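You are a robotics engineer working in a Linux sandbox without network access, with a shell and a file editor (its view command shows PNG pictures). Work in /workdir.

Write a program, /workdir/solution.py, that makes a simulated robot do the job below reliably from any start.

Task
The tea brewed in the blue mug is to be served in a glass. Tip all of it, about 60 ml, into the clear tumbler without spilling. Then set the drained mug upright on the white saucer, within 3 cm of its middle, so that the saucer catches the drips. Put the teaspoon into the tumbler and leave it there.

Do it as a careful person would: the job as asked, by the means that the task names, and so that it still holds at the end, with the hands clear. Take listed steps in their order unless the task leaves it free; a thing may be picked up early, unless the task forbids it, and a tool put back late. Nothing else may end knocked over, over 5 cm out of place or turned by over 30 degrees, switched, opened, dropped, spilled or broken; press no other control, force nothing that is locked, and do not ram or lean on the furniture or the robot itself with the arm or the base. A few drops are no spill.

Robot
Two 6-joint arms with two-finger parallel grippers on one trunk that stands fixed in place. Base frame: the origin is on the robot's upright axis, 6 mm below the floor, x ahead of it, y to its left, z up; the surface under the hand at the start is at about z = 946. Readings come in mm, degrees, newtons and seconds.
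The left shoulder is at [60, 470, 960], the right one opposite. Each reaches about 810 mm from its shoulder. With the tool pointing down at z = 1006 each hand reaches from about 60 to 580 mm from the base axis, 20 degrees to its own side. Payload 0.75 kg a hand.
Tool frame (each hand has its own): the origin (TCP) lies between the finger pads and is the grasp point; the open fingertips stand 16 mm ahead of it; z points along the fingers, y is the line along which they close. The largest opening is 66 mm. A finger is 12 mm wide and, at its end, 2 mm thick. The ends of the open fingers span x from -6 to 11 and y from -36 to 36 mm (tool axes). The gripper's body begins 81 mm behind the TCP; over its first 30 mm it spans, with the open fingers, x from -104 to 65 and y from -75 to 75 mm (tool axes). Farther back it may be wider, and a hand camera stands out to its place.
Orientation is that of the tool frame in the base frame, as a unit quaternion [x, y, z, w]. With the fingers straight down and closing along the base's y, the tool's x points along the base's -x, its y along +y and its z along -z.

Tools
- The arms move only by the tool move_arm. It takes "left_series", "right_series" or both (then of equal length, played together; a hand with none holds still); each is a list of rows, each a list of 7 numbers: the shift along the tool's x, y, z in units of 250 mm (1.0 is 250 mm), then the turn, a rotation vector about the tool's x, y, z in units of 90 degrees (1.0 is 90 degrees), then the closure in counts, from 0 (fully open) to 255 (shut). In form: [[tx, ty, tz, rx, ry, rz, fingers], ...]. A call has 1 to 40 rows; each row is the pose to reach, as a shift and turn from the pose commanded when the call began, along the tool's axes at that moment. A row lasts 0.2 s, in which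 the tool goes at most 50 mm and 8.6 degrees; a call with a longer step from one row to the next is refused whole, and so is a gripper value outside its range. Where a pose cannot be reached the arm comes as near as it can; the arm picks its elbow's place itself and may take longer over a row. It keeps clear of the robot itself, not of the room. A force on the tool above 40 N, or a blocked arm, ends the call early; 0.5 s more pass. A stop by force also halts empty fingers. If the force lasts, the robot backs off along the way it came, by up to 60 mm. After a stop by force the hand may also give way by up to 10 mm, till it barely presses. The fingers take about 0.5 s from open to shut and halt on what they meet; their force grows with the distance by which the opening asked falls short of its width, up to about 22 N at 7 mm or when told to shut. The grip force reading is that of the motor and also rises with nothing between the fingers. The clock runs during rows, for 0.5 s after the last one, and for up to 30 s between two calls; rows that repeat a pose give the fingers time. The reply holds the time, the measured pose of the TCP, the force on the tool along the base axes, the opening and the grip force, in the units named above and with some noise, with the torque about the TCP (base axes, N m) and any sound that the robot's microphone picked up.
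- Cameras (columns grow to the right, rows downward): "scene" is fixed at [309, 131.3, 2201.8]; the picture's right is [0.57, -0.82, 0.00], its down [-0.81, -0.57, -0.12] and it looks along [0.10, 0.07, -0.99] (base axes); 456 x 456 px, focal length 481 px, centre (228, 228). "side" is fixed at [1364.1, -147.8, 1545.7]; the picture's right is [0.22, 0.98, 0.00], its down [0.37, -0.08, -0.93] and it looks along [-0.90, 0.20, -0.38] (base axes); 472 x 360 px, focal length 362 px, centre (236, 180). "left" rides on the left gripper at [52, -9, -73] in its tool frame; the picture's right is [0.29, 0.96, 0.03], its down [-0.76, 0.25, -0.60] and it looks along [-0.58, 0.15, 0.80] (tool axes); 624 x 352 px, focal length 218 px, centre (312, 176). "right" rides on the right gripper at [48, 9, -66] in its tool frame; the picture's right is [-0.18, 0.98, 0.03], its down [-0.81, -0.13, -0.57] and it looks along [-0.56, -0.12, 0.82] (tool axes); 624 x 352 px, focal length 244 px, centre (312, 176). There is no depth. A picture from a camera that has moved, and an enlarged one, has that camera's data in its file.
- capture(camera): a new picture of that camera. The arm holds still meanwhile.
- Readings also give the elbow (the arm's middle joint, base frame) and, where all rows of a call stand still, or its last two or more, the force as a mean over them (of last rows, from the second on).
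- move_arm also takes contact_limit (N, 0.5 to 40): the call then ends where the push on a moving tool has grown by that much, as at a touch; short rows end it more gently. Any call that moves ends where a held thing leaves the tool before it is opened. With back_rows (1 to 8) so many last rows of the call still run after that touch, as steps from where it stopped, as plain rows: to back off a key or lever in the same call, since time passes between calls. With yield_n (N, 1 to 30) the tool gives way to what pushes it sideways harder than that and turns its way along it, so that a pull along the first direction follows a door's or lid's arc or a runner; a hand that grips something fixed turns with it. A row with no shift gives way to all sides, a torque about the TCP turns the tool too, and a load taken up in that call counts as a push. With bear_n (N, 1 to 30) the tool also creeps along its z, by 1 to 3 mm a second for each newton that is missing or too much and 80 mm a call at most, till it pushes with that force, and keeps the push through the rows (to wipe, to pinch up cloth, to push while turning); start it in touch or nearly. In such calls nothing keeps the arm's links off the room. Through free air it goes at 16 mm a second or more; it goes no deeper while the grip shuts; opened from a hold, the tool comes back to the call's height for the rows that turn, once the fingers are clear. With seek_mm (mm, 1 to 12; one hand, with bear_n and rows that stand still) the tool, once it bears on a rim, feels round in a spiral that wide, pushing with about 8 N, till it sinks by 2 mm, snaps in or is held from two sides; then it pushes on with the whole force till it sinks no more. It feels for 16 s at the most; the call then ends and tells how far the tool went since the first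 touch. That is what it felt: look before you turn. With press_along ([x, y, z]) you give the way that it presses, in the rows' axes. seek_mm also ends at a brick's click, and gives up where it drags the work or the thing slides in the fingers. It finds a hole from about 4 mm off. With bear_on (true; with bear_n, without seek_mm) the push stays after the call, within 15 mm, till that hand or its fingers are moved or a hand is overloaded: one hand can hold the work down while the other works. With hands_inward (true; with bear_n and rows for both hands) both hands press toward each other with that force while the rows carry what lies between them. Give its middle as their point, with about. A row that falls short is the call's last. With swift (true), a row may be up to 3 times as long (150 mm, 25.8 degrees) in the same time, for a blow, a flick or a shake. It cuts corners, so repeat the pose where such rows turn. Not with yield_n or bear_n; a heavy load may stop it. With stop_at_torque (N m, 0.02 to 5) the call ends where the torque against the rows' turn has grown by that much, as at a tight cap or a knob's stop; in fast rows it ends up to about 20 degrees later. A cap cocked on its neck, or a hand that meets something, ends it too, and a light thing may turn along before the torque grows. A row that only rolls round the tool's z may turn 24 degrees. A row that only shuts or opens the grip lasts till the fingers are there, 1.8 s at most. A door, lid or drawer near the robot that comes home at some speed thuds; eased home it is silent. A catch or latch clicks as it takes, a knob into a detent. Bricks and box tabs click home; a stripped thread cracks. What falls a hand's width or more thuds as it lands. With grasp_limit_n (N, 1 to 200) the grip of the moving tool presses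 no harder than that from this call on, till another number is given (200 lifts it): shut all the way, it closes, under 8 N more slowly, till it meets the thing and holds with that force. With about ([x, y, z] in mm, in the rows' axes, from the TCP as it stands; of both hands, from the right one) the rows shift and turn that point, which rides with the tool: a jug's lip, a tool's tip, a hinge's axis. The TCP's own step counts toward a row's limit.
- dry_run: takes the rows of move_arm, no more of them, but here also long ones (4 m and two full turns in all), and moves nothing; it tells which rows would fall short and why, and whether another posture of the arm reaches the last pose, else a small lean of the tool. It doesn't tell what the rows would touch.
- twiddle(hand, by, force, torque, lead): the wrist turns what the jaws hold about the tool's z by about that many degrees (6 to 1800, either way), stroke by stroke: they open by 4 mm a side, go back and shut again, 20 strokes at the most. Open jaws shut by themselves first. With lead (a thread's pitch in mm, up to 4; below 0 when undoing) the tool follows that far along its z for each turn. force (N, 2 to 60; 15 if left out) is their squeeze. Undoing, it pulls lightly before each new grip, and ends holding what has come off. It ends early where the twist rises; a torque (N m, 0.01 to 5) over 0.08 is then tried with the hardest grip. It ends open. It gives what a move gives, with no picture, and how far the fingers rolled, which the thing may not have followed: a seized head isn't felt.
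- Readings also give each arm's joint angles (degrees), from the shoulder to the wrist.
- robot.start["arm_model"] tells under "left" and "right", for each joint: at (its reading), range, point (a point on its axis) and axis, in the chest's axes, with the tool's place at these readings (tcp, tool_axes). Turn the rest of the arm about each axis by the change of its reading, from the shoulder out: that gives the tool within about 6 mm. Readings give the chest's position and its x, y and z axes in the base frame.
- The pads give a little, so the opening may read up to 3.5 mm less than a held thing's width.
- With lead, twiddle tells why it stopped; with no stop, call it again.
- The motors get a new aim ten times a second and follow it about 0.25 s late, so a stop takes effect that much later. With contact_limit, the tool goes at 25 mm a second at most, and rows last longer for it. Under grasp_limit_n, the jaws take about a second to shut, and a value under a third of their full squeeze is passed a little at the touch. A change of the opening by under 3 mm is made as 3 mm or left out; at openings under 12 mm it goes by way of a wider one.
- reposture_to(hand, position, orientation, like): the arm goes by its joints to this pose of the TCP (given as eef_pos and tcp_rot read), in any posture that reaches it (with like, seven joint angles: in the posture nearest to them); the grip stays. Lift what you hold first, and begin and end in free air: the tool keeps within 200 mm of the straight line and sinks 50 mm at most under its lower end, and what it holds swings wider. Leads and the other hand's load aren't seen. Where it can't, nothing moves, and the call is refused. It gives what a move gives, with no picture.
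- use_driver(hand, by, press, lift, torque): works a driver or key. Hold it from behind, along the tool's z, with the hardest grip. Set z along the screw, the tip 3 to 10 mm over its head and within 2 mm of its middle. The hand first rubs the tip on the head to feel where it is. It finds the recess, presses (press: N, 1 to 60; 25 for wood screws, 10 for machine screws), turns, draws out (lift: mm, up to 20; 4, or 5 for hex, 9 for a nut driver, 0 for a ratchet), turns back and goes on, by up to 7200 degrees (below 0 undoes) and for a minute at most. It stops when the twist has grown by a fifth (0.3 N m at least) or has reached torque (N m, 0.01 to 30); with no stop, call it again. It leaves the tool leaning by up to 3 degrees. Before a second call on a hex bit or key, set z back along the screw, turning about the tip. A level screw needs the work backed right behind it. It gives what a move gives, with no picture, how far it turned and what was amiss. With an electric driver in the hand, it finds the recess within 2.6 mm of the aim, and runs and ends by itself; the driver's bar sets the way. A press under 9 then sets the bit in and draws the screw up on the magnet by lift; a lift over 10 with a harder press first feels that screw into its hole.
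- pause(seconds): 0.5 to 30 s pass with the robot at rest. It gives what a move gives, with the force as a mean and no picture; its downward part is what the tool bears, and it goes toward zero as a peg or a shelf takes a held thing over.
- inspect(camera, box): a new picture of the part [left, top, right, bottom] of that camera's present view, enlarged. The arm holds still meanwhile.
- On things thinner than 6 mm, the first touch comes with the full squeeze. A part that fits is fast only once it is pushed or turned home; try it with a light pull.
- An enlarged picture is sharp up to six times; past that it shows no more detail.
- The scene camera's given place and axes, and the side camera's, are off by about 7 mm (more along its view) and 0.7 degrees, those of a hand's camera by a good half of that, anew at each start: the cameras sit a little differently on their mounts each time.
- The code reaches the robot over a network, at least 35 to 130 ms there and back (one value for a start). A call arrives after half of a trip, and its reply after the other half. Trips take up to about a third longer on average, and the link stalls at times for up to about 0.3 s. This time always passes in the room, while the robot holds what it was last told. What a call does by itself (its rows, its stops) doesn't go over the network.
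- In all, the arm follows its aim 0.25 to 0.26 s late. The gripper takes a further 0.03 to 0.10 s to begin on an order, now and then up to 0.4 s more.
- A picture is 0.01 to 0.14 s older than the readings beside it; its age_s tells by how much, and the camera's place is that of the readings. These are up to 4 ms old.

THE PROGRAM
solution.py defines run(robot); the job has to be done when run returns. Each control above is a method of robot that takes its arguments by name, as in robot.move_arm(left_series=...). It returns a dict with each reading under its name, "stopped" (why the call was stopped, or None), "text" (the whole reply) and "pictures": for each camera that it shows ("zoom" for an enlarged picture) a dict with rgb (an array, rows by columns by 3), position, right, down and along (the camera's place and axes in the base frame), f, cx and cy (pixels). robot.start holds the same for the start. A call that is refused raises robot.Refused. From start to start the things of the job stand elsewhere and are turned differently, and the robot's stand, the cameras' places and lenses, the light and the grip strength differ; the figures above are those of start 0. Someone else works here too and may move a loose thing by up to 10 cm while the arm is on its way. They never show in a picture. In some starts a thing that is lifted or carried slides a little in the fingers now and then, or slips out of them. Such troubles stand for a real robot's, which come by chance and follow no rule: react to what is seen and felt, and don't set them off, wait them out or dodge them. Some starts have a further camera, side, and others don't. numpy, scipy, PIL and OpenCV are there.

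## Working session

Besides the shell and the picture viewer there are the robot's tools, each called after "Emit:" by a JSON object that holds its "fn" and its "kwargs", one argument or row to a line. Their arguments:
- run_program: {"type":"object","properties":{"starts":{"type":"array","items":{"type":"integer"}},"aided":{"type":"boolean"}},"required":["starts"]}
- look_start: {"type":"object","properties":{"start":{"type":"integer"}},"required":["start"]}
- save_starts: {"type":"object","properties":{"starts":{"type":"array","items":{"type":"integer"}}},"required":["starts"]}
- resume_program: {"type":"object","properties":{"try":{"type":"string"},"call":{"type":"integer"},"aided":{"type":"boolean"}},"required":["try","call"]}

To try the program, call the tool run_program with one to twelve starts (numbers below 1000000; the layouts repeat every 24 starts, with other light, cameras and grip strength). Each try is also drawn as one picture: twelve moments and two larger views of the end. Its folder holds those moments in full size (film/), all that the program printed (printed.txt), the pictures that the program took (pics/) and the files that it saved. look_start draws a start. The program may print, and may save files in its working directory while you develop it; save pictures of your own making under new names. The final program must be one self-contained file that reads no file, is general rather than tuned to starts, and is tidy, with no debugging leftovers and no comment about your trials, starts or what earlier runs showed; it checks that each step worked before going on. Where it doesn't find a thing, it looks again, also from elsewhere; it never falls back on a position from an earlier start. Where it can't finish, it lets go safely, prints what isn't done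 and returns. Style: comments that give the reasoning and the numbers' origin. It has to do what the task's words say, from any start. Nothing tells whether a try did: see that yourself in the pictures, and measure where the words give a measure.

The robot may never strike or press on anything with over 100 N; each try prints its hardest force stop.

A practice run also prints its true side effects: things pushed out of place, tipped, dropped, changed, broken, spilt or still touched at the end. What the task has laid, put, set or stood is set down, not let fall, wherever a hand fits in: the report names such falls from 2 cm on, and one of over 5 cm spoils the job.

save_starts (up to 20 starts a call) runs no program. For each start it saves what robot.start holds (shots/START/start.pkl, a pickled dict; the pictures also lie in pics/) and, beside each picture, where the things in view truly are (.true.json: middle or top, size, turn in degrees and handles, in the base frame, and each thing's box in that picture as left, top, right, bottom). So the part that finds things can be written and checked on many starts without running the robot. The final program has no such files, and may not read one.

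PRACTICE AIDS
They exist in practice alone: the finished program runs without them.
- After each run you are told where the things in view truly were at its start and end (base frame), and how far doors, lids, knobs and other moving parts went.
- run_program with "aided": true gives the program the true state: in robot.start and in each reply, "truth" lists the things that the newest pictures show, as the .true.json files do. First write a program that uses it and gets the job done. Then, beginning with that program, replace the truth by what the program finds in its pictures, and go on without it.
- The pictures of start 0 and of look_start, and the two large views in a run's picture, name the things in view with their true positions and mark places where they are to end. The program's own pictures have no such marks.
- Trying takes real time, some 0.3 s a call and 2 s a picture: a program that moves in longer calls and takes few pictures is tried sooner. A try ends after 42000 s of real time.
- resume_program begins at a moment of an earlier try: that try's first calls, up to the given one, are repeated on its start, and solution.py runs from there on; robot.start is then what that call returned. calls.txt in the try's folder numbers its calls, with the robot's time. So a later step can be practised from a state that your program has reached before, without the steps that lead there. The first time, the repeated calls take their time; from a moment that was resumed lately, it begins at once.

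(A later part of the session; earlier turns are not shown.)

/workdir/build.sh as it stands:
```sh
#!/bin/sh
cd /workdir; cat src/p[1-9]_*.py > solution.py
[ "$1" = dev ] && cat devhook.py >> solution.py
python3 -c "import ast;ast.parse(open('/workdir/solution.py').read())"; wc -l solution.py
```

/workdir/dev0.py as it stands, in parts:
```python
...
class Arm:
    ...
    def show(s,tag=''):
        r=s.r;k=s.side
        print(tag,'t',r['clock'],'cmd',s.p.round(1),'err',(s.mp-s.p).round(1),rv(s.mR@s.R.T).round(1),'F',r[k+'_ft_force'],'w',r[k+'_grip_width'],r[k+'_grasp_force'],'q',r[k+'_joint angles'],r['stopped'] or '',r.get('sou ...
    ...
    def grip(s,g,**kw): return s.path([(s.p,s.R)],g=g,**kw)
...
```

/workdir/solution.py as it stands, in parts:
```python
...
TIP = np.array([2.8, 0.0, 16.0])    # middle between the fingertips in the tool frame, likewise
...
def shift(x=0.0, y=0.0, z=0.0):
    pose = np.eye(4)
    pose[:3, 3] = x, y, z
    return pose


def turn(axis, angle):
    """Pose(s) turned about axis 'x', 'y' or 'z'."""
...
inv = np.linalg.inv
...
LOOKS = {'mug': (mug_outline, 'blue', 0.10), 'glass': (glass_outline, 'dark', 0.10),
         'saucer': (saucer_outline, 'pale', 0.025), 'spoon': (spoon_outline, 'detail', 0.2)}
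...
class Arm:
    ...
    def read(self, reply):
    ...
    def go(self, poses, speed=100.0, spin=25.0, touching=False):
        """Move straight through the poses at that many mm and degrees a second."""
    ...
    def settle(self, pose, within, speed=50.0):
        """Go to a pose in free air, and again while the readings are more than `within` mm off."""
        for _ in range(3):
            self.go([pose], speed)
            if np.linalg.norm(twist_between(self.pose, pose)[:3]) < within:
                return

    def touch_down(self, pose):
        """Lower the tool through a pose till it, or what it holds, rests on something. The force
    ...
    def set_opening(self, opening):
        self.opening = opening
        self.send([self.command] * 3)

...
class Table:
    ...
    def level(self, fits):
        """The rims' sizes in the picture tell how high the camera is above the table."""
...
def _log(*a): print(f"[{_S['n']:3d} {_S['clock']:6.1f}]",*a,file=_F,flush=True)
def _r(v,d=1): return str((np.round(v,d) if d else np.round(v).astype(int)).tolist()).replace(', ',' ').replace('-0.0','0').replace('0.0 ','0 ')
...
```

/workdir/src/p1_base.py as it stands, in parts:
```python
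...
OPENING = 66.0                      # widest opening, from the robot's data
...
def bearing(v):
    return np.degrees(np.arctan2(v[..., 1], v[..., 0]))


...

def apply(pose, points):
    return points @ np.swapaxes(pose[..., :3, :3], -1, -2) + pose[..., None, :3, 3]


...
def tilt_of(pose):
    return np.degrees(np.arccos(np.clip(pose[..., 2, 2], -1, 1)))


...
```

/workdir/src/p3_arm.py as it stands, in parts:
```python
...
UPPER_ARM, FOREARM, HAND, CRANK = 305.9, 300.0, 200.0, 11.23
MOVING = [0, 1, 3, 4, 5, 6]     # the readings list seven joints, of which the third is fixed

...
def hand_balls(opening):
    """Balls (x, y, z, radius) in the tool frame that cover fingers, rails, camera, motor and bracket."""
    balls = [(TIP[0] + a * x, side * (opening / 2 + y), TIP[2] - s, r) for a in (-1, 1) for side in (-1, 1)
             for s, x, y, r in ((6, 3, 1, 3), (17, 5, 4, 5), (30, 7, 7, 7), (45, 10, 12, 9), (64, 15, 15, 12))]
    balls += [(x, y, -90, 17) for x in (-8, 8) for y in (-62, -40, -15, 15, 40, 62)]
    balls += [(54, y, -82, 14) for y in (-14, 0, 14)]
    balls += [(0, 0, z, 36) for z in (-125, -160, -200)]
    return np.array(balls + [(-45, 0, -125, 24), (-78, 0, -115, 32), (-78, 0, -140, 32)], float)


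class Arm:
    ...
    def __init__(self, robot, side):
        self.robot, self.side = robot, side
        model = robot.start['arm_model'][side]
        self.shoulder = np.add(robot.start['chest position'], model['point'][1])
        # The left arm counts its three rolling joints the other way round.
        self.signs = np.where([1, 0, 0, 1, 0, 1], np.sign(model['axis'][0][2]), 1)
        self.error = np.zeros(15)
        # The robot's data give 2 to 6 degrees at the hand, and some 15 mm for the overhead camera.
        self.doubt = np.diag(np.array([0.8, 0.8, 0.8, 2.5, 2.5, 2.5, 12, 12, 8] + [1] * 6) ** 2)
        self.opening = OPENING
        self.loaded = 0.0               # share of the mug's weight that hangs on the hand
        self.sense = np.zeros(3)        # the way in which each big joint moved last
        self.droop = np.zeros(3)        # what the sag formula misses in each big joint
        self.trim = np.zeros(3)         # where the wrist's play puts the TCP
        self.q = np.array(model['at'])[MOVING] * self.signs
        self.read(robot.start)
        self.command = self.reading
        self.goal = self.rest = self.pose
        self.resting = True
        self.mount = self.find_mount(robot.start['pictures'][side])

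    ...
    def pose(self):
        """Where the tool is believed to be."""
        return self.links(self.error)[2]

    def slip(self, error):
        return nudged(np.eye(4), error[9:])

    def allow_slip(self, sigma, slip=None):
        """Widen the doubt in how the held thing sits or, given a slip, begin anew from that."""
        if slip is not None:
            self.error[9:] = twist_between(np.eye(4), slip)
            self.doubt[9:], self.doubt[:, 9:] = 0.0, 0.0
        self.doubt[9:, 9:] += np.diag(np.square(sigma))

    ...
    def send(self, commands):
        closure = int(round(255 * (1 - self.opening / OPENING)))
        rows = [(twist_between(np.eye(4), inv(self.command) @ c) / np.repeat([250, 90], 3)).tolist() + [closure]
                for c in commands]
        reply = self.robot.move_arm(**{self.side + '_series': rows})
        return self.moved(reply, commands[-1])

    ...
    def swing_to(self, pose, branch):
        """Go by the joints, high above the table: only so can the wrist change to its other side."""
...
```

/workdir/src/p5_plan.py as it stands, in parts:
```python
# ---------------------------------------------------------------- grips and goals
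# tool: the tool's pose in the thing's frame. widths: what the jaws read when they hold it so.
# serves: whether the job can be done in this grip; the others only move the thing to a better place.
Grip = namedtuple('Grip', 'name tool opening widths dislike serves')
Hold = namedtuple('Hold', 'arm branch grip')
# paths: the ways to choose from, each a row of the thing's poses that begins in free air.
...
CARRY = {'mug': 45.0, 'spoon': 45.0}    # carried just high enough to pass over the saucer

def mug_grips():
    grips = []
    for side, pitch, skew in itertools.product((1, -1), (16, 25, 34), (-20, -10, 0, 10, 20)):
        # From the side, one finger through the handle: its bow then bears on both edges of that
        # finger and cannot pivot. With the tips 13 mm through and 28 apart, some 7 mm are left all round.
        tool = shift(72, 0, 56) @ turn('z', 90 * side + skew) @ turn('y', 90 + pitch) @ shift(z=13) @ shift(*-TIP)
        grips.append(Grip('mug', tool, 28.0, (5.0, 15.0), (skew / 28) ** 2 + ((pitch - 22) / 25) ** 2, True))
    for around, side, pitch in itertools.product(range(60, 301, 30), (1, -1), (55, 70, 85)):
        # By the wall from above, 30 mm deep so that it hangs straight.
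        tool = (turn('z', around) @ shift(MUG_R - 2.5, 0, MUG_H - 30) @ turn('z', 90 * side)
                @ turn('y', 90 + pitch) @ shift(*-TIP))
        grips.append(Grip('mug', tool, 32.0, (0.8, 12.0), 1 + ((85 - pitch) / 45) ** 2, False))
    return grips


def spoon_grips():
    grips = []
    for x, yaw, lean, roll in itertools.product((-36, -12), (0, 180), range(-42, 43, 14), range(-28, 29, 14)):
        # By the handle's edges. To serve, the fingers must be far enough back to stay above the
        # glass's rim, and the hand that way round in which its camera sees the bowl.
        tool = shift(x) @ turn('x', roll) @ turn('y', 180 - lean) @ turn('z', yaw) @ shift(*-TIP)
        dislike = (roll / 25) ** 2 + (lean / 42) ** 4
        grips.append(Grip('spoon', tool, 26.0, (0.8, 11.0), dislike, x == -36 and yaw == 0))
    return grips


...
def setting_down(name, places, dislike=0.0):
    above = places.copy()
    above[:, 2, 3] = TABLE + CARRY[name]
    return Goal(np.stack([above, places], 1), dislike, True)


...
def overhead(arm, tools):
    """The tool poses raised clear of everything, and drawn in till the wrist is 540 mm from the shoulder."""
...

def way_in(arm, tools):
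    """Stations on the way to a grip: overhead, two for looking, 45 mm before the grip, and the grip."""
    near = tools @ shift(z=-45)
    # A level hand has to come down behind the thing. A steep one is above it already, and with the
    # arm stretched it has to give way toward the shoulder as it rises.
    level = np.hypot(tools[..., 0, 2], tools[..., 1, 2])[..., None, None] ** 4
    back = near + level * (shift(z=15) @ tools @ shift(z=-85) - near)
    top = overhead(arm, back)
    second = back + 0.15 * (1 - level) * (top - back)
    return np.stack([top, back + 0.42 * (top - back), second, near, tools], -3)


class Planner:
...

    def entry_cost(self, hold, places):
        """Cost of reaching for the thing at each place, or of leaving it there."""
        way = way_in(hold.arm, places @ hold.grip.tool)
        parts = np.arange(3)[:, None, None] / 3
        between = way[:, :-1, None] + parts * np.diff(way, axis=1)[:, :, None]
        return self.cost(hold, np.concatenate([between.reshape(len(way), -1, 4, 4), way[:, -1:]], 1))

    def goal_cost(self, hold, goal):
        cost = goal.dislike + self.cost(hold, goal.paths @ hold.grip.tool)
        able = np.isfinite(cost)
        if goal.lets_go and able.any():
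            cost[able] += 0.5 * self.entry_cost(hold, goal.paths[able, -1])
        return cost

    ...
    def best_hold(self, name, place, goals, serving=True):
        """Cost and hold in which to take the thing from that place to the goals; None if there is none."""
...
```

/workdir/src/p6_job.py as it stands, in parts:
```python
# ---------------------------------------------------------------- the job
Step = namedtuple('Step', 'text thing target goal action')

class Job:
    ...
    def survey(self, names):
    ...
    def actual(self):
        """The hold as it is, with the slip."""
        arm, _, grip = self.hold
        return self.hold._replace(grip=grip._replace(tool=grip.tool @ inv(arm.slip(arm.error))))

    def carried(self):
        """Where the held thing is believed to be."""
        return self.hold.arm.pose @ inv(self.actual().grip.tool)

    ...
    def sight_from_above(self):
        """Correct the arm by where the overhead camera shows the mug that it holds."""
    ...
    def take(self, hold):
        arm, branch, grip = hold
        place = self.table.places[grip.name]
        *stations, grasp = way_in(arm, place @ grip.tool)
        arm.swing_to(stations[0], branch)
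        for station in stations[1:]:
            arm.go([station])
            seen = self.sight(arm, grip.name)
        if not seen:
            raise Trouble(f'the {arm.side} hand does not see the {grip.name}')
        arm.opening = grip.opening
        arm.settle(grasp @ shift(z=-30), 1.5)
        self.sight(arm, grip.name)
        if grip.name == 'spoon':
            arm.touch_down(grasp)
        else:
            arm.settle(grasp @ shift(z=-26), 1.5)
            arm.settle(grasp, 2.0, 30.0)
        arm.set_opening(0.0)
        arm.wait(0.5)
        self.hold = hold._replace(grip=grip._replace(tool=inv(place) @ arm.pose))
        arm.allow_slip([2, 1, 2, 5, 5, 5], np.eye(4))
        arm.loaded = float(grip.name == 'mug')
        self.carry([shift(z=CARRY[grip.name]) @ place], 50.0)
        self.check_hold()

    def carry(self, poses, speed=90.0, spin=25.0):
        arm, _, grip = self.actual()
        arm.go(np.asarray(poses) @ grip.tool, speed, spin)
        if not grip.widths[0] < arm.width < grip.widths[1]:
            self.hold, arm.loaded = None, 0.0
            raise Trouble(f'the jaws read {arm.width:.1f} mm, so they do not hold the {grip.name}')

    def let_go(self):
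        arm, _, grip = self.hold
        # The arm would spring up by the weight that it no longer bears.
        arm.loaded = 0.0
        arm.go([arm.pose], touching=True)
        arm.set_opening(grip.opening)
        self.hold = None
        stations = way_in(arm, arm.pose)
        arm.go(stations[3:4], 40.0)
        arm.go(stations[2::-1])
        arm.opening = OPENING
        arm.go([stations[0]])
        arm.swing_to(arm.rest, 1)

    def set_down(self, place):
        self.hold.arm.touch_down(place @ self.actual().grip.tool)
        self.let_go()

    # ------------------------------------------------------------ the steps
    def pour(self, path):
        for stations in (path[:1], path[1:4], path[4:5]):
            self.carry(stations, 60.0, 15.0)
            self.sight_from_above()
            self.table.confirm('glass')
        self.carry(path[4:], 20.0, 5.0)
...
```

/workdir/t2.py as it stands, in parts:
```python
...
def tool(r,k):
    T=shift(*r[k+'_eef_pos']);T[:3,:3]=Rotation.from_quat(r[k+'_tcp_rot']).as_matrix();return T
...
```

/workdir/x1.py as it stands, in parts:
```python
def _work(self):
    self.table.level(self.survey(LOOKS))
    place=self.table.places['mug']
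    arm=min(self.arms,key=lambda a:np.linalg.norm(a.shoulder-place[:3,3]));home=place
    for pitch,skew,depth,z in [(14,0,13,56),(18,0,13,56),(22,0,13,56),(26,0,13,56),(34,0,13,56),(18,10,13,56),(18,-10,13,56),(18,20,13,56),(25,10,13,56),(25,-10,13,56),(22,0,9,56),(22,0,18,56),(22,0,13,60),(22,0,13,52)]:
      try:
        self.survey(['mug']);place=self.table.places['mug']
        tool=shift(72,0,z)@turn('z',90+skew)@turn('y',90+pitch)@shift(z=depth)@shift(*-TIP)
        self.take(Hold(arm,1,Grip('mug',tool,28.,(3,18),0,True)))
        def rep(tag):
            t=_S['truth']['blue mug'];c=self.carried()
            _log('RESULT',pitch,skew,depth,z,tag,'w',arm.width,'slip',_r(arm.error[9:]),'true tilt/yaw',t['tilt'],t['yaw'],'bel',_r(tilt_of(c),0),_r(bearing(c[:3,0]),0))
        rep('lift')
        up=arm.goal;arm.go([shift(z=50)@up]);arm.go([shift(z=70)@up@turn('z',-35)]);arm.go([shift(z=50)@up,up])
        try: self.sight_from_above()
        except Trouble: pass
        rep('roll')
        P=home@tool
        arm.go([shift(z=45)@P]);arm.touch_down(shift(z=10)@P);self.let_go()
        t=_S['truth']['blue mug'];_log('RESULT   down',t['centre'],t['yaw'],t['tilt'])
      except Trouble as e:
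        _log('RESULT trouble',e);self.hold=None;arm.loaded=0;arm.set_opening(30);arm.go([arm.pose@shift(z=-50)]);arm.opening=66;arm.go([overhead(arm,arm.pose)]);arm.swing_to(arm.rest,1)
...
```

```bash
cd /workdir && for d in runs/013_*; do grep -A2 "TRUTH saucer" $d/log.txt | grep "saucer\|move" | head -8| cut -c1-120; done; python3 - <<'EOF'
s=open('src/p5_plan.py').read()
s=s.replace('''# tool: the tool's pose in the thing's frame. widths: what the jaws read when they hold it so.
# serves: whether the job can be done in this grip; the others only move the thing to a better place.
Grip = namedtuple('Grip', 'name tool opening widths dislike serves')''','''# tool: the tool's pose in the thing's frame. opening, dip: how wide the jaws are and how much lower
# they go on the way in and out. widths: what they read when they hold the thing so. serves: whether
# the job can be done in this grip; the others only move the thing to a better place.
Grip = namedtuple('Grip', 'name tool opening dip widths dislike serves')''')
s=s.replace("Grip('mug', tool, 28.0,","Grip('mug', tool, 24.0, 7.0,").replace("Grip('mug', tool, 32.0,","Grip('mug', tool, 32.0, 0.0,").replace("tool, 26.0,","tool, 26.0, 0.0,")
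s=s.replace("shift(72, 0, 56)","shift(71.5, 0, 56.5)")
s=s.replace('''def way_in(arm, tools):
    """Stations on the way to a grip: overhead, two for looking, 45 mm before the grip, and the grip."""
''','''def way_in(hold, tools):
    """Stations on the way to a grip: overhead, two for looking, 45 mm before the thing, and at it."""
    tools = shift(z=-hold.grip.dip) @ tools
''').replace("top = overhead(arm, back)","top = overhead(hold.arm, back)").replace("way_in(hold.arm, places","way_in(hold, places")
open('src/p5_plan.py','w').write(s)
s=open('src/p6_job.py').read()
s=s.replace("way_in(arm, place @ grip.tool)","way_in(hold, place @ grip.tool)")
s=s.replace('''            arm.settle(grasp, 2.0, 30.0)
''','''            arm.go([grasp], 30.0)
            arm.opening = LOOSE
            arm.settle(place @ grip.tool, 2.0, 15.0)
''')
s=s.replace('''        arm.set_opening(grip.opening)
        self.hold = None
        stations = way_in(arm, arm.pose)
''','''        arm.set_opening(LOOSE)
        stations, self.hold = way_in(self.hold, arm.pose), None
        arm.go(stations[4:], 15.0, touching=True)
        arm.set_opening(grip.opening)
''')
s=s.replace("Step = named","LOOSE = 16.0     # an opening in which a handle is just free\n\nStep = named")
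open('src/p6_job.py','w').write(s)
s=open('x1.py').read()
s=s.replace("28.,(3,18)","24.,7.,(3,18)").replace("shift(72,0,z)","shift(71.5,0,z)")
import re
s=re.sub(r"in \[\(14.*\]:","in [(20,0,13,56.5),(26,0,13,56.5),(30,0,13,56.5),(34,0,13,56.5),(34,0,10,56.5),(25,10,13,56.5),(25,-10,13,56.5),(32,10,13,56.5),(25,20,13,56.5),(25,-20,13,56.5),(26,0,13,59)]:",s)
s=s.replace("arm.go([shift(z=50)@up]);arm.go([shift(z=70)@up@turn('z',-35)]);arm.go([shift(z=50)@up,up])","up=shift(z=45)@home@tool@inv(turn('x',0));arm.go([up,shift(z=30)@up]);arm.go([shift(z=40)@up@turn('z',-30)]);arm.go([shift(z=30)@up,up])")
s=s.replace("P=home@tool","P=home@shift(71.5,0,z)@turn('z',90)@turn('y',90+pitch)@shift(z=depth)@shift(*-TIP)").replace("arm.touch_down(shift(z=10)@P)","arm.touch_down(shift(z=4)@P)")
open('x1.py','w').write(s)
EOF
./build.sh dev; cat x1.py >> solution.py
```

```text
[  0    0.0]    TRUTH saucer [442, 167, 956] 92 0 [946, 966] 
[ 19   13.0]    TRUTH saucer [443, 166, 956] 93 0 [946, 966] 
[ 19   13.0]  move l 5 at [604 172 996] off [-0.3 -0.1 3.7 -0.6 -0.8 0.5] q [-43 32 82 85 48 -110] w 28.1 
[ 20   13.8]    TRUTH saucer [444, 166, 956] 93 1 [944, 968] 
[ 20   13.8]  move l 1 at [605 172 996] off [0.9 -0.5 3.0 -0.5 -0.9 0.3] q [-43 32 81 85 48 -110] w 28.1 
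[ 21   14.6]    TRUTH saucer [445, 166, 959] 93 7 [938, 980] 
[ 21   14.6]  move l 1 at [604 173 990] off [-0.6 0.5 -2.2 0 -0.6 0.2] q [-43 32 82 85 48 -110] w 28.1 
[ 22   15.6]    TRUTH saucer [446, 165, 957] 93 2 [944, 969] 
[  0    0.0]    TRUTH saucer [569, 471, 957] 127 0 [947, 967] 
[ 34   25.3]    TRUTH saucer [570, 471, 957] 127 0 [947, 967] 
[ 34   25.3]  move l 2 at [705 541 987] off [0.3 0.6 2.0 0.1 -0.8 0.0] q [-5 34 79 91 38 -103] w 27.9 
[ 35   26.5]    TRUTH saucer [571, 471, 958] 127 3 [943, 974] 
[ 35   26.5]  move l 3 at [705 541 985] off [0.9 0.6 2.7 0.1 -1.0 0.0] q [-5 34 79 92 38 -103] w 27.9 
[ 36   27.6]    TRUTH saucer [571, 471, 960] 126 6 [939, 982] 
[ 36   27.6]  move l 3 at [705 541 984] off [0.8 0.3 3.2 0.2 -1.0 0.2] q [-5 34 79 92 38 -104] w 27.9 
[ 37   29.0]    TRUTH saucer [572, 471, 962] 126 10 [933, 991] 
1431 solution.py
```

Emit:
{"fn": "run_program", "kwargs": {
  "starts": [14,38],
  "aided": true
}}

```text
start 14: the program ran to its end; ended at 467 s after 469 calls; force stops 1, the hardest at 40 N; side effects: none; picture: runs/014_start14/film.png
truly, at the start (base frame, mm): blue mug middle [613.0, 249.0, 994.0], turned -80.0 degrees; tumbler middle [640.0, 437.0, 993.0], turned -108.0 degrees; saucer middle [468.0, 30.0, 957.0], turned 11.0 degrees; teaspoon middle [423.0, 515.0, 954.0], turned 69.0 degrees; bamboo trivet middle [491.0, -192.0, 950.0], turned -62.0 degrees
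truly, at the end (base frame, mm): blue mug middle [607.0, 232.0, 994.0], turned -84.0 degrees; tumbler middle [640.0, 437.0, 993.0], turned -108.0 degrees; saucer middle [468.0, 30.0, 957.0], turned 11.0 degrees; teaspoon middle [423.0, 515.0, 954.0], turned 69.0 degrees; bamboo trivet middle [491.0, -192.0, 950.0], turned -62.0 degrees
truly, parts that move: near cable flap turns from 0 (shut) to 100 (open) degrees: -0 at the start, -0 to -0 on the way, -0 at the end; far cable flap turns from 0 (shut) to 100 (open) degrees: -0 at the start, -0 to -0 on the way, -0 at the end
clock 466.5 calls 469

start 38: the program ran to its end; ended at 441 s after 443 calls; force stops 5, the hardest at 60 N; side effects: none; picture: runs/014_start38/film.png
truly, at the start (base frame, mm): blue mug middle [613.0, 249.0, 994.0], turned -80.0 degrees; tumbler middle [640.0, 437.0, 993.0], turned -108.0 degrees; saucer middle [468.0, 30.0, 957.0], turned 11.0 degrees; teaspoon middle [423.0, 515.0, 954.0], turned 69.0 degrees; bamboo trivet middle [491.0, -192.0, 950.0], turned -62.0 degrees
truly, at the end (base frame, mm): blue mug middle [643.0, 258.0, 994.0], turned -41.0 degrees; tumbler middle [640.0, 437.0, 993.0], turned -108.0 degrees; saucer middle [468.0, 30.0, 957.0], turned 11.0 degrees; teaspoon middle [423.0, 515.0, 954.0], turned 69.0 degrees; bamboo trivet middle [491.0, -192.0, 950.0], turned -62.0 degrees
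truly, parts that move: near cable flap turns from 0 (shut) to 100 (open) degrees: -0 at the start, -0 to -0 on the way, -0 at the end; far cable flap turns from 0 (shut) to 100 (open) degrees: -0 at the start, -0 to -0 on the way, -0 at the end
clock 440.5 calls 443
```

```bash
cd /workdir && for d in runs/014_*; do echo $d; grep "RESULT\|STOPPED\|TROUB\|REFUSED" $d/log.txt | cut -c21-150; done
```

```text
runs/014_start14
20 0 13 56.5 lift w 9.2 slip [0.9 0.1 -0.6 -4.6 4.9 -3.0] true tilt/yaw 8 -71.0 bel 5 -75
20 0 13 56.5 roll w 9.2 slip [0.1 -0.1 -0.1 -5.9 7.2 -4.1] true tilt/yaw 8 -71.0 bel 8 -73
  down [606.0, 247.0, 994.0] -65.0 0
26 0 13 56.5 lift w 10.0 slip [0 0.2 -0.7 0.3 3.4 -1.7] true tilt/yaw 6 -63.0 bel 4 -65
26 0 13 56.5 roll w 10.0 slip [-0.6 0.4 -0.6 0.2 5.0 -2.5] true tilt/yaw 6 -77.0 bel 7 -79
  down [613.0, 247.0, 994.0] -68.0 0
30 0 13 56.5 lift w 10.4 slip [-0.6 0.3 -0.8 0.3 1.1 -2.6] true tilt/yaw 7 -62.0 bel 4 -66
30 0 13 56.5 roll w 10.4 slip [-2.8 0.6 0.3 -0.3 4.9 -4.6] true tilt/yaw 8 -74.0 bel 7 -76
  down [615.0, 247.0, 994.0] -63.0 0
34 0 13 56.5 lift w 10.0 slip [-1.1 0.2 -0.4 2.9 -2.6 -0.6] true tilt/yaw 6 -57.0 bel 5 -65
 move_arm stopped in row 3 (left hand): the force on the tool passed its limit at 40 N (the readings are from after the stop); the
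34 0 13 56.5 roll w 10.0 slip [-1.8 0.1 -1.1 3.5 -0.9 -1.5] true tilt/yaw 4 -74.0 bel 4 -82
  down [617.0, 249.0, 994.0] -72.0 0
34 0 10 56.5 lift w 10.4 slip [0.8 0.3 -0.2 0.5 -0.4 -5.2] true tilt/yaw 11 -63.0 bel 6 -70
34 0 10 56.5 roll w 10.4 slip [-3.2 0.7 0.6 -0.6 4.8 -10.6] true tilt/yaw 12 -70.0 bel 12 -72
  down [614.0, 246.0, 994.0] -59.0 0
25 10 13 56.5 lift w 9.6 slip [1.3 0.2 -0.9 -5.1 5.5 -4.3] true tilt/yaw 12 -43.0 bel 6 -53
25 10 13 56.5 roll w 9.6 slip [1.1 0 -0.2 -10.4 8.6 -5.6] true tilt/yaw 12 -64.0 bel 9 -68
  down [609.0, 248.0, 994.0] -66.0 0
25 -10 13 56.5 lift w 10.0 slip [-1.7 0.1 -0.3 4.5 -2.6 -1.8] true tilt/yaw 6 -64.0 bel 6 -69
25 -10 13 56.5 roll w 10.0 slip [-3.5 0.6 1.9 3.9 0 -3.3] true tilt/yaw 7 -79.0 bel 7 -81
  down [612.0, 247.0, 994.0] -69.0 0
32 10 13 56.5 lift w 10.4 slip [0.1 0 0.1 -2.0 1.5 0] true tilt/yaw 5 -66.0 bel 1 -68
32 10 13 56.5 roll w 10.4 slip [-1.1 0 1.1 -2.6 5.3 -0.7] true tilt/yaw 6 -76.0 bel 6 -77
  down [624.0, 249.0, 994.0] -56.0 0
 in carry the jaws read 0.0 mm, so they do not hold the mug
trouble the jaws read 0.0 mm, so they do not hold the mug
 in confirm the mug is no longer where it was
trouble the mug is no longer where it was
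26 0 13 59 lift w 12.0 slip [-1.4 0.4 1.7 6.4 -1.7 -11.6] true tilt/yaw 15 -45.0 bel 13 -49
26 0 13 59 roll w 9.6 slip [-3.1 1.0 3.2 9.3 4.0 -22.8] true tilt/yaw 29 -76.0 bel 29 -77
  down [607.0, 232.0, 994.0] -84.0 0
runs/014_start38
20 0 13 56.5 lift w 9.8 slip [-1.0 0 -0.3 0.8 1.6 0.6] true tilt/yaw 3 -79.0 bel 1 -82
20 0 13 56.5 roll w 9.8 slip [-1.3 -0.1 0 -0.1 3.1 1.1] true tilt/yaw 4 -79.0 bel 4 -81
  down [611.0, 242.0, 994.0] -82.0 0
26 0 13 56.5 lift w 9.8 slip [0.1 0 0.1 0.6 3.6 -1.2] true tilt/yaw 7 -79.0 bel 4 -83
26 0 13 56.5 roll w 9.8 slip [0 0 0.2 -0.5 4.8 -0.8] true tilt/yaw 7 -77.0 bel 5 -80
  down [616.0, 246.0, 994.0] -60.0 0
30 0 13 56.5 lift w 10.5 slip [-0.3 0.3 -0.4 1.6 1.0 1.6] true tilt/yaw 6 -59.0 bel 1 -63
 move_arm stopped in row 3 (left hand): the force on the tool passed its limit at 40 N (the readings are from after the stop); the
30 0 13 56.5 roll w 10.5 slip [-0.4 1.0 -0.4 1.8 1.7 1.2] true tilt/yaw 7 -78.0 bel 3 -81
  down [617.0, 240.0, 994.0] -68.0 0
34 0 13 56.5 lift w 10.5 slip [-0.3 -0.4 0 2.4 -3.9 -2.2] true tilt/yaw 8 -62.0 bel 6 -70
34 0 13 56.5 roll w 10.5 slip [-4.2 -0.7 0.7 1.1 1.2 -6.6] true tilt/yaw 8 -73.0 bel 9 -77
  down [614.0, 246.0, 994.0] -72.0 0
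34 0 10 56.5 lift w 10.5 slip [-0.7 0.2 -1.3 0 -3.3 -0.6] true tilt/yaw 8 -66.0 bel 4 -72
34 0 10 56.5 roll w 10.5 slip [-3.6 0.5 -1.8 0 0.8 -4.0] true tilt/yaw 9 -74.0 bel 5 -78
  down [614.0, 245.0, 994.0] -67.0 0
25 10 13 56.5 lift w 9.8 slip [0.6 0.2 -0.2 -0.5 3.9 -0.6] true tilt/yaw 5 -60.0 bel 4 -67
 move_arm stopped in row 3 (left hand): the force on the tool passed its limit at 40 N (the readings are from after the stop); the
25 10 13 56.5 roll w 9.8 slip [1.5 0.3 -0.7 -8.0 4.7 -2.9] true tilt/yaw 7 -68.0 bel 5 -72
  down [614.0, 245.0, 994.0] -63.0 0
25 -10 13 56.5 lift w 10.1 slip [-1.0 -0.3 0.7 5.6 -3.3 0.2] true tilt/yaw 6 -62.0 bel 5 -69
25 -10 13 56.5 roll w 10.1 slip [-3.7 -0.3 1.9 4.3 -0.5 -3.1] true tilt/yaw 6 -79.0 bel 7 -82
  down [611.0, 248.0, 994.0] -70.0 0
32 10 13 56.5 lift w 10.5 slip [-0.7 -0.2 -0.1 -1.6 1.0 0.6] true tilt/yaw 5 -67.0 bel 1 -70
32 10 13 56.5 roll w 10.5 slip [-1.0 -0.1 0.5 -2.2 1.7 0.9] true tilt/yaw 6 -76.0 bel 3 -79
  down [622.0, 245.0, 994.0] -54.0 0
 in confirm the mug is no longer where it was
trouble the mug is no longer where it was
 in confirm the mug is no longer where it was
trouble the mug is no longer where it was
26 0 13 59 lift w 10.1 slip [6.6 4.5 3.9 1.4 -17.3 5.2] true tilt/yaw 6 -51.0 bel 18 -57
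 move_arm stopped in row 3 (left hand): the force on the tool passed its limit at 60 N (the readings are from after the stop); the
 move_arm stopped in row 3 (left hand): the force on the tool passed its limit at 40 N (the readings are from after the stop); the
 move_arm stopped in row 5 (left hand): the force on the tool passed its limit at 40 N (the readings are from after the stop); the
trouble the left arm was stopped: stopped in row 5 (left hand): the force on the tool passed its limit at 40 N (the readings are f
```

```bash
cd /workdir && for k in "26 0 13 56.5" "32 10 13 56.5"; do awk "/RESULT $k roll/,/RESULT   down/" runs/014_start38/log.txt | grep -v "confirm.ex\|find.ex\|fit " | tail -n 22 | head -n 18| cut -c1-130; echo; done;  awk "/RESULT 26 0 13 56.5 roll/,/RESULT 30 0 13 56.5 lift/" runs/014_start38/log.txt | grep -v "confirm.ex\|find.ex" | tail -n 18 | cut -c1-130
```

```text
[ 81   71.6]  move l 2 at [626 175 1013] off [0.1 -0.2 0.6 -1.2 -0.7 0.6] q [-38 30 76 68 46 -88] w 9.8 T
[ 82   72.7]    TRUTH blue mug [610, 245, 1003] -77 8 [948, 1059] [[623, 193, 1015]]
[ 82   72.7]  move l 2 at [626 175 1009] off [0.2 -0.3 0.9 -1.3 -0.4 0.6] q [-37 30 76 68 46 -88] w 9.8 T
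[ 83   73.9]    TRUTH blue mug [609, 245, 999] -77 8 [944, 1055] [[622, 194, 1011]]
[ 83   73.9]  move l 3 at [625 175 1005] off [-0.6 0.4 0.8 -1.5 -0.5 0.7] q [-37 30 77 69 45 -90] w 9.8 T
[ 84   75.1]    TRUTH blue mug [610, 245, 999] -77 8 [944, 1054] [[623, 193, 1010]]
[ 84   75.1]  move l 3 at [626 175 1005] off [0 -0.3 4.4 -1.1 -1.0 0.5] q [-38 30 77 70 45 -90] w 9.4 T
[ 85   76.8]    TRUTH blue mug [611, 244, 998] -78 7 [944, 1053] [[623, 193, 1009]]
[ 85   76.8]  move l 4 at [626 174 1003] off [0 -1.1 7.0 -0.2 -1.2 -0.2] q [-38 30 77 71 45 -90] w 9.4 T
[ 85   76.8] == let_go
[ 86   77.5]    TRUTH blue mug [610, 244, 998] -78 7 [944, 1052] [[622, 192, 1009]]
[ 86   77.5]  move l 1 at [626 174 1003] off [-0.2 -0.1 -0.3 0.1 -0.2 -0.1] q [-38 30 78 72 45 -91] w 9.4 T
[ 87   79.8]    TRUTH blue mug [616, 245, 994] -59 0 [947, 1042] [[644, 199, 1002]]
[ 87   79.8]  open 16.0 16.4
[ 88   81.0]  move l 3 at [625 174 993] off [-0.2 0.9 -2.8 0.2 0 0.1] q [-38 31 79 73 44 -93] w 16.4 T
[ 89   82.8]    TRUTH blue mug [616, 246, 994] -60 0 [947, 1042] [[643, 200, 1002]]
[ 89   82.8]  open 24.0 24.6
[ 90   84.5]  move l 6 at [585 166 1012] off [0 -1.4 -2.0 0.2 -0.3 -0.2] q [-42 25 86 74 47 -95] w 24.6 

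[359  356.0]  move l 1 at [626 175 1019] off [-0.1 0 3.0 -1.1 -0.6 0.9] q [-37 30 71 55 48 -74] w 10.1 
[360  356.8]    TRUTH blue mug [618, 248, 1008] -86 11 [950, 1066] [[623, 195, 1020]]
[360  356.8]  move l 1 at [627 176 1017] off [0.1 1.2 0.4 -0.9 -0.3 0.6] q [-37 30 71 54 48 -74] w 10.1 
[361  357.8]    TRUTH blue mug [618, 248, 1004] -86 11 [947, 1062] [[623, 195, 1016]]
[361  357.8]  move l 2 at [627 176 1013] off [0.3 0.9 0.9 -1.0 -0.5 1.1] q [-37 30 71 55 48 -75] w 10.1 T
[362  358.9]    TRUTH blue mug [618, 247, 1000] -86 11 [943, 1058] [[623, 194, 1012]]
[362  358.9]  move l 3 at [627 175 1009] off [0.4 0.1 1.0 -0.8 -0.4 0.5] q [-37 30 72 55 47 -75] w 10.1 T
[363  360.1]    TRUTH blue mug [618, 246, 1000] -86 10 [943, 1057] [[623, 193, 1012]]
[363  360.1]  move l 3 at [627 175 1009] off [0.5 -0.4 4.3 -0.7 -0.6 0.3] q [-37 30 72 56 47 -76] w 10.1 T
[364  361.5]    TRUTH blue mug [618, 245, 999] -86 9 [944, 1055] [[622, 192, 1010]]
[364  361.5]  move l 4 at [626 173 1007] off [0 -2.0 6.3 0 -1.0 -0.3] q [-37 30 73 57 47 -76] w 9.8 T
[364  361.5] == let_go
[365  362.3]  move l 1 at [626 173 1006] off [-0.3 -0.5 -0.7 0.5 -0.1 -0.4] q [-37 30 73 58 47 -76] w 9.8 T
[366  364.5]    TRUTH blue mug [622, 245, 994] -54 0 [947, 1042] [[654, 202, 1002]]
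[366  364.5]  open 16.0 16.0
[367  365.7]  move l 3 at [625 172 996] off [0.1 -0.2 -2.8 0.2 0 0.3] q [-37 31 74 59 46 -78] w 16.0 T
[368  367.5]  open 24.0 23.8
[369  369.3]  move l 6 at [586 163 1018] off [-0.9 -3.1 -3.9 0.1 -0.2 -0.1] q [-41 25 80 60 49 -80] w 23.8 

[109   98.8]   fit 41 take.sight v0.63 s0.98 blue [-0.3 -0.3 -0.2 0 0.4 0.4]
[109   98.8]   learn left d [0.1 0.2 0.2 0 0 -0.1] res [-0.1 -0.1 -0.1 -0.1 0.3 0.4] slip [0 -0.1 0.2 -0.6 5.0 -0.8] sc 1.6
[110   99.8]  move l 1 at [628 166 1006] off [-0.4 -0.6 -0.1 0 -0.4 0.3] q [-41 45 47 58 74 -81] w 23.8 
[111  101.4]  move l 5 at [648 177 993] off [0.2 -0.5 -0.4 0 -0.3 0.3] q [-39 48 44 58 72 -80] w 23.8 
[112  102.6]    TRUTH blue mug [618, 245, 994] -58 0 [947, 1042] [[646, 200, 1002]]
[112  102.6]  move l 3 at [650 177 999] off [1.8 -1.0 -1.4 -0.1 -0.5 0.3] q [-39 49 42 57 73 -79] w 16.0 
[113  103.5]  move l 1 at [648 178 998] off [0.6 -0.1 -2.9 0.4 0 0.1] q [-39 48 43 57 73 -79] w 16.0 
[114  104.3]  move l 1 at [647 179 997] off [-0.5 1.0 -3.9 0.3 0.2 0.2] q [-39 48 44 57 73 -79] w 16.0 
[115  105.7]    TRUTH blue mug [617, 248, 996] -59 2 [946, 1046] [[645, 203, 1005]]
[115  105.7]  open 0.0 11.3
[117  108.5]    TRUTH blue mug [618, 248, 1044] -59 6 [989, 1099] [[645, 203, 1058]]
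[117  108.5]  move l 5 at [647 181 1053] off [-0.2 0.6 8.2 -1.2 -1.4 0.3] q [-39 48 33 55 78 -71] w 10.5 
[117  108.5]   held mug [649.5 177.7 1048.3] tilt 1.9 yaw -60.6 TRUE-BELIEF [5.6 3.1 2.7]
[118  108.5]    TRUTH blue mug [618, 248, 1045] -59 6 [990, 1100] [[645, 203, 1058]]
[118  108.5]   fit 42 take.check_hold v0.26 s0.79 blue [-0.6 0.6 -0.6 1.9 1.4 1.2]
[118  108.5]   learn left d [0 0 0 0 0 0.0] res [-0.3 0.2 -0.1 0.3 0.4 -0.4] slip [-0.3 0.3 -0.4 1.6 1.0 1.6] sc 3.3
[118  108.5]   held mug [648.9 177.8 1048.7] tilt 1.2 yaw -62.7 TRUE-BELIEF [6.2 3.0 2.3]
[118  108.5] RESULT 30 0 13 56.5 lift w 10.5 slip [-0.3 0.3 -0.4 1.6 1.0 1.6] true tilt/yaw 6 -59.0 bel 1 -63
```

```bash
cd /workdir && python3 - <<'EOF'
s=open('src/p5_plan.py').read()
a=s.index("# tool: the tool's pose");b=s.index("Hold = named")
s=s[:a]+'''# tool, entry: the tool's pose in the thing's frame when it holds it, and when the open jaws go in.
# widths: what the jaws read when they hold it. serves: whether the job can be done in this grip;
# the others only move the thing to a better place.
Grip = namedtuple('Grip', 'name tool entry opening widths dislike serves')
'''+s[b:]
a=s.index("def mug_grips");b=s.index("    for around, side, pitch")
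s=s[:a]+'''def mug_grips():
    def through(height, depth, yaw, pitch):
        return shift(71.5, 0, height) @ turn('z', yaw) @ turn('y', 90 + pitch) @ shift(z=depth) @ shift(*-TIP)

    grips = []
    for side, pitch, skew in itertools.product((1, -1), (18, 26, 34), (-20, -10, 0, 10, 20)):
        # From the side, one finger through the handle: the bow then bears on both edges of that
        # finger and cannot pivot. The finger goes in where the loop leaves it 6 mm all round, and
        # rises to the bow's crest. Taken askew, the mug turns square to the jaws as it lifts.
        tool, entry = through(55.5, 17, 90 * side, pitch), through(49, 12, 90 * side + skew, pitch)
        dislike = (skew / 17) ** 2 + ((pitch - 22) / 25) ** 2
        grips.append(Grip('mug', tool, entry, 24.0, (5.0, 15.0), dislike, True))
'''+s[b:]
s=s.replace("Grip('mug', tool, 32.0, 0.0,","Grip('mug', tool, tool, 32.0,").replace("tool, 26.0, 0.0,","tool, tool, 26.0,")
s=s.replace("def way_in(hold, tools)","def way_in(arm, tools)").replace("    tools = shift(z=-hold.grip.dip) @ tools\n","").replace("overhead(hold.arm, back)","overhead(arm, back)")
s=s.replace('''    def entry_cost(self, hold, places):
        """Cost of reaching for the thing at each place, or of leaving it there."""
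        way = way_in(hold, places @ hold.grip.tool)
''','''    def entry_cost(self, hold, places, leaving=False):
        """Cost of reaching for the thing at each place, or of leaving it there."""
        grip = hold.grip
        way = way_in(hold.arm, places @ (placed(grip.tool, grip.entry) if leaving else grip.entry))
''').replace("goal.paths[able, -1])","goal.paths[able, -1], leaving=True)")
open('src/p5_plan.py','w').write(s)
s=open('src/p1_base.py').read()
s=s.replace('''def apply(pose''','''def placed(pose, at):
    """The pose, turned as it is, at the place of another."""
    return shift(*(at[:3, 3] - pose[:3, 3])) @ pose


def apply(pose''')
open('src/p1_base.py','w').write(s)
s=open('src/p3_arm.py').read()
s=s.replace("(54, y, -82, 14)","(55, y, -81, 16)")
s=s.replace('''        self.opening = OPENING
''','''        self.opening, self.squeeze = OPENING, FIRM
''')
s=s.replace("self.robot.move_arm(**{","self.robot.move_arm(grasp_limit_n=self.squeeze, **{")
s=s.replace('''    def slip(self, error)''','''    def bear(self, load):
        """Under the mug's weight the wrist gives by some degrees more than its readings show."""
        self.doubt[:6, :6] += abs(load - self.loaded) * np.diag([0, 0.3, 0.3, 2, 1.5, 4]) ** 2
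        self.loaded = load

    def slip(self, error)''')
s=s.replace("MOVING = [","FIRM = 200.0                    # as a limit of the squeeze, this lifts it\nMOVING = [")
open('src/p3_arm.py','w').write(s)
s=open('src/p6_job.py').read()
s=s.replace("way_in(hold, place @ grip.tool)","way_in(arm, place @ grip.entry)")
s=s.replace("arm.settle(place @ grip.tool, 2.0, 15.0)","arm.go([place @ placed(grip.entry, grip.tool)], 15.0, touching=True)")
s=s.replace('''        self.hold = hold._replace(grip=grip._replace(tool=inv(place) @ arm.pose))
        arm.allow_slip([2, 1, 2, 5, 5, 5], np.eye(4))
        arm.loaded = float(grip.name == 'mug')
        self.carry([shift(z=CARRY[grip.name]) @ place], 50.0)
''','''        self.hold = hold
        arm.allow_slip([3, 1, 3, 5, 5, 5], np.eye(4))
        arm.bear(float(grip.name == 'mug'))
        self.carry([shift(z=CARRY[grip.name]) @ self.carried()], 40.0)
''')
a=s.index("    def let_go");b=s.index("        arm.go(stations[3:4], 40.0)")
s=s[:a]+'''    def let_go(self):
        arm, _, grip = self.hold
        # The arm would spring up by the weight that it no longer bears.
        arm.bear(0.0)
        out = arm.pose
        if grip.name == 'mug':
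            lower = grip.tool[2, 3] - grip.entry[2, 3] + 3
            if MODE == 0:
                arm.squeeze = 3.0
                arm.go([shift(z=-lower) @ out], 10.0, touching=True)
                arm.set_opening(LOOSE)
            elif MODE == 1:
                arm.go([shift(z=-lower) @ out], 10.0, touching=True)
                arm.set_opening(LOOSE)
            elif MODE == 2:
                arm.squeeze = 3.0
                arm.go([shift(z=-lower) @ out @ shift(z=-5)], 10.0, touching=True)
                arm.set_opening(arm.width + 3.5)
                arm.set_opening(LOOSE + 2)
            arm.squeeze = FIRM
        else:
            arm.set_opening(grip.opening)
        stations, self.hold = way_in(arm, arm.pose), None
'''+s[b:]
open('src/p6_job.py','w').write(s)
EOF
cat > x1.py <<'EOF'

def _work(self):
    global MODE
    self.table.level(self.survey(LOOKS))
    home=self.table.places['mug']
    for MODE in (0,1,2,0,1,2):
        self.survey(['mug']);place=self.table.places['mug']
        c,hold=self.planner.best_hold('mug',place,[setting_down('mug',home[None])]);arm=hold.arm
        try: self.take(hold)
        except Trouble: arm.opening=66;arm.go([overhead(arm,arm.pose)]);arm.swing_to(arm.rest,1);continue
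        def rep(tag):
            t=_S['truth']['blue mug'];c=self.carried()
            return (tag,'w',arm.width,'slip',_r(arm.error[12:],0),'true',t['tilt'],t['yaw'],'bel',_r(tilt_of(c),0),_r(bearing(c[:3,0]),0))
        a=rep('lift');self.sight_from_above();self.carry([shift(z=45)@home]);self.sight_from_above();b=rep('| level')
        arm.touch_down(home@self.actual().grip.tool);t0=_S['truth']['blue mug'];self.let_go()
        t=_S['truth']['blue mug'];_log('RESULT',MODE,*a,*b,'| tilt',t0['tilt'],'kick',np.subtract(t['handles'],t0['handles'])[0])
Job.work=_work
EOF
./build.sh dev; cat x1.py >> solution.py
```

```text
1461 solution.py
```

Emit:
{"fn": "run_program", "kwargs": {
  "starts": [38,22,10],
  "aided": true
}}

```text
start 38: the program ran to its end; ended at 238 s after 251 calls; force stops 0; side effects: none; picture: runs/015_start38/film.png
truly, at the start (base frame, mm): blue mug middle [613.0, 249.0, 994.0], turned -80.0 degrees; tumbler middle [640.0, 437.0, 993.0], turned -108.0 degrees; saucer middle [468.0, 30.0, 957.0], turned 11.0 degrees; teaspoon middle [423.0, 515.0, 954.0], turned 69.0 degrees; bamboo trivet middle [491.0, -192.0, 950.0], turned -62.0 degrees
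truly, at the end (base frame, mm): blue mug middle [611.0, 245.0, 994.0], turned -80.0 degrees; tumbler middle [640.0, 437.0, 993.0], turned -108.0 degrees; saucer middle [468.0, 30.0, 957.0], turned 11.0 degrees; teaspoon middle [423.0, 515.0, 954.0], turned 69.0 degrees; bamboo trivet middle [491.0, -192.0, 950.0], turned -62.0 degrees
truly, parts that move: near cable flap turns from 0 (shut) to 100 (open) degrees: -0 at the start, -0 to -0 on the way, -0 at the end; far cable flap turns from 0 (shut) to 100 (open) degrees: -0 at the start, -0 to -0 on the way, -0 at the end
clock 238.2 calls 251

start 22: the program ran to its end; ended at 2 s after 9 calls; force stops 0; side effects: none; picture: runs/015_start22/film.png
truly, at the start (base frame, mm): blue mug middle [636.0, -425.0, 993.0], turned -95.0 degrees; tumbler middle [446.0, -96.0, 991.0], turned -149.0 degrees; saucer middle [405.0, -470.0, 955.0], turned -147.0 degrees; teaspoon middle [342.0, -77.0, 952.0], turned -124.0 degrees; bamboo trivet middle [469.0, -697.0, 949.0], turned -98.0 degrees; milk jug middle [621.0, 315.0, 995.0], turned 136.0 degrees
truly, at the end (base frame, mm): blue mug middle [636.0, -425.0, 993.0], turned -95.0 degrees; tumbler middle [446.0, -96.0, 991.0], turned -149.0 degrees; saucer middle [405.0, -470.0, 955.0], turned -147.0 degrees; teaspoon middle [342.0, -77.0, 952.0], turned -124.0 degrees; bamboo trivet middle [469.0, -697.0, 949.0], turned -98.0 degrees; milk jug middle [621.0, 315.0, 995.0], turned 136.0 degrees
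(_Robot(robot))
         ~~~~^^^^^^^^^^^^^^^
  File "solution.py", line 1374, in run
    job.work()
    ~~~~~~~~^^
  File "solution.py", line 1469, in _work
    c,hold=self.planner.best_hold('mug',place,[setting_down('mug',home[None])]);arm=hold.arm
                                                                                    ^^^^^^^^
AttributeError: 'NoneType' object has no attribute 'arm'

clock 0.0 calls 9

start 10: the program ran to its end; ended at 2 s after 9 calls; force stops 0; side effects: none; picture: runs/015_start10/film.png
truly, at the start (base frame, mm): blue mug middle [670.0, -340.0, 989.0], turned -98.0 degrees; tumbler middle [483.0, -170.0, 987.0], turned -164.0 degrees; saucer middle [436.0, -419.0, 951.0], turned 15.0 degrees; teaspoon middle [508.0, -41.0, 948.0], turned 116.0 degrees; bamboo trivet middle [404.0, -761.0, 945.0], turned -85.0 degrees
truly, at the end (base frame, mm): blue mug middle [670.0, -340.0, 989.0], turned -98.0 degrees; tumbler middle [483.0, -170.0, 987.0], turned -164.0 degrees; saucer middle [436.0, -419.0, 951.0], turned 15.0 degrees; teaspoon middle [508.0, -41.0, 948.0], turned 116.0 degrees; bamboo trivet middle [404.0, -761.0, 945.0], turned -85.0 degrees
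(_Robot(robot))
         ~~~~^^^^^^^^^^^^^^^
  File "solution.py", line 1374, in run
    job.work()
    ~~~~~~~~^^
  File "solution.py", line 1469, in _work
    c,hold=self.planner.best_hold('mug',place,[setting_down('mug',home[None])]);arm=hold.arm
                                                                                    ^^^^^^^^
AttributeError: 'NoneType' object has no attribute 'arm'

clock 0.0 calls 9
```

```bash
cd /workdir && for d in runs/015_*; do echo $d; grep "RESULT\|STOPPED\|TROUB\|REFUSED" $d/log.txt | cut -c21-170; done
```

```text
runs/015_start10
runs/015_start22
runs/015_start38
0 lift w 9.0 slip [0 3 -1] true 8 -75.0 bel 3 -80 | level w 9.0 slip [-1 7 -4] true 4 -77.0 bel 4 -80 | tilt 1 kick [-9. -5. -1.]
1 lift w 9.0 slip [-1 1 -3] true 8 -78.0 bel 3 -84 | level w 9.0 slip [-2 5 -5] true 6 -78.0 bel 2 -80 | tilt 4 kick [ 4. -3. -8.]
2 lift w 9.0 slip [1 5 -2] true 9 -73.0 bel 5 -77 | level w 9.0 slip [0 7 -2] true 6 -78.0 bel 2 -80 | tilt 6 kick [ -6.  -4. -10.]
0 lift w 9.0 slip [0 3 -1] true 9 -76.0 bel 4 -80 | level w 9.0 slip [-1 6 -3] true 7 -76.0 bel 3 -79 | tilt 4 kick [-2. -2. -7.]
1 lift w 9.0 slip [0 3 -2] true 9 -74.0 bel 4 -78 | level w 9.0 slip [-1 6 -3] true 6 -77.0 bel 2 -80 | tilt 5 kick [-10.  -3.  -9.]
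2 lift w 9.0 slip [0 3 0] true 10 -81.0 bel 3 -85 | level w 9.0 slip [0 7 -3] true 7 -78.0 bel 3 -81 | tilt 5 kick [-4. -2. -9.]
```

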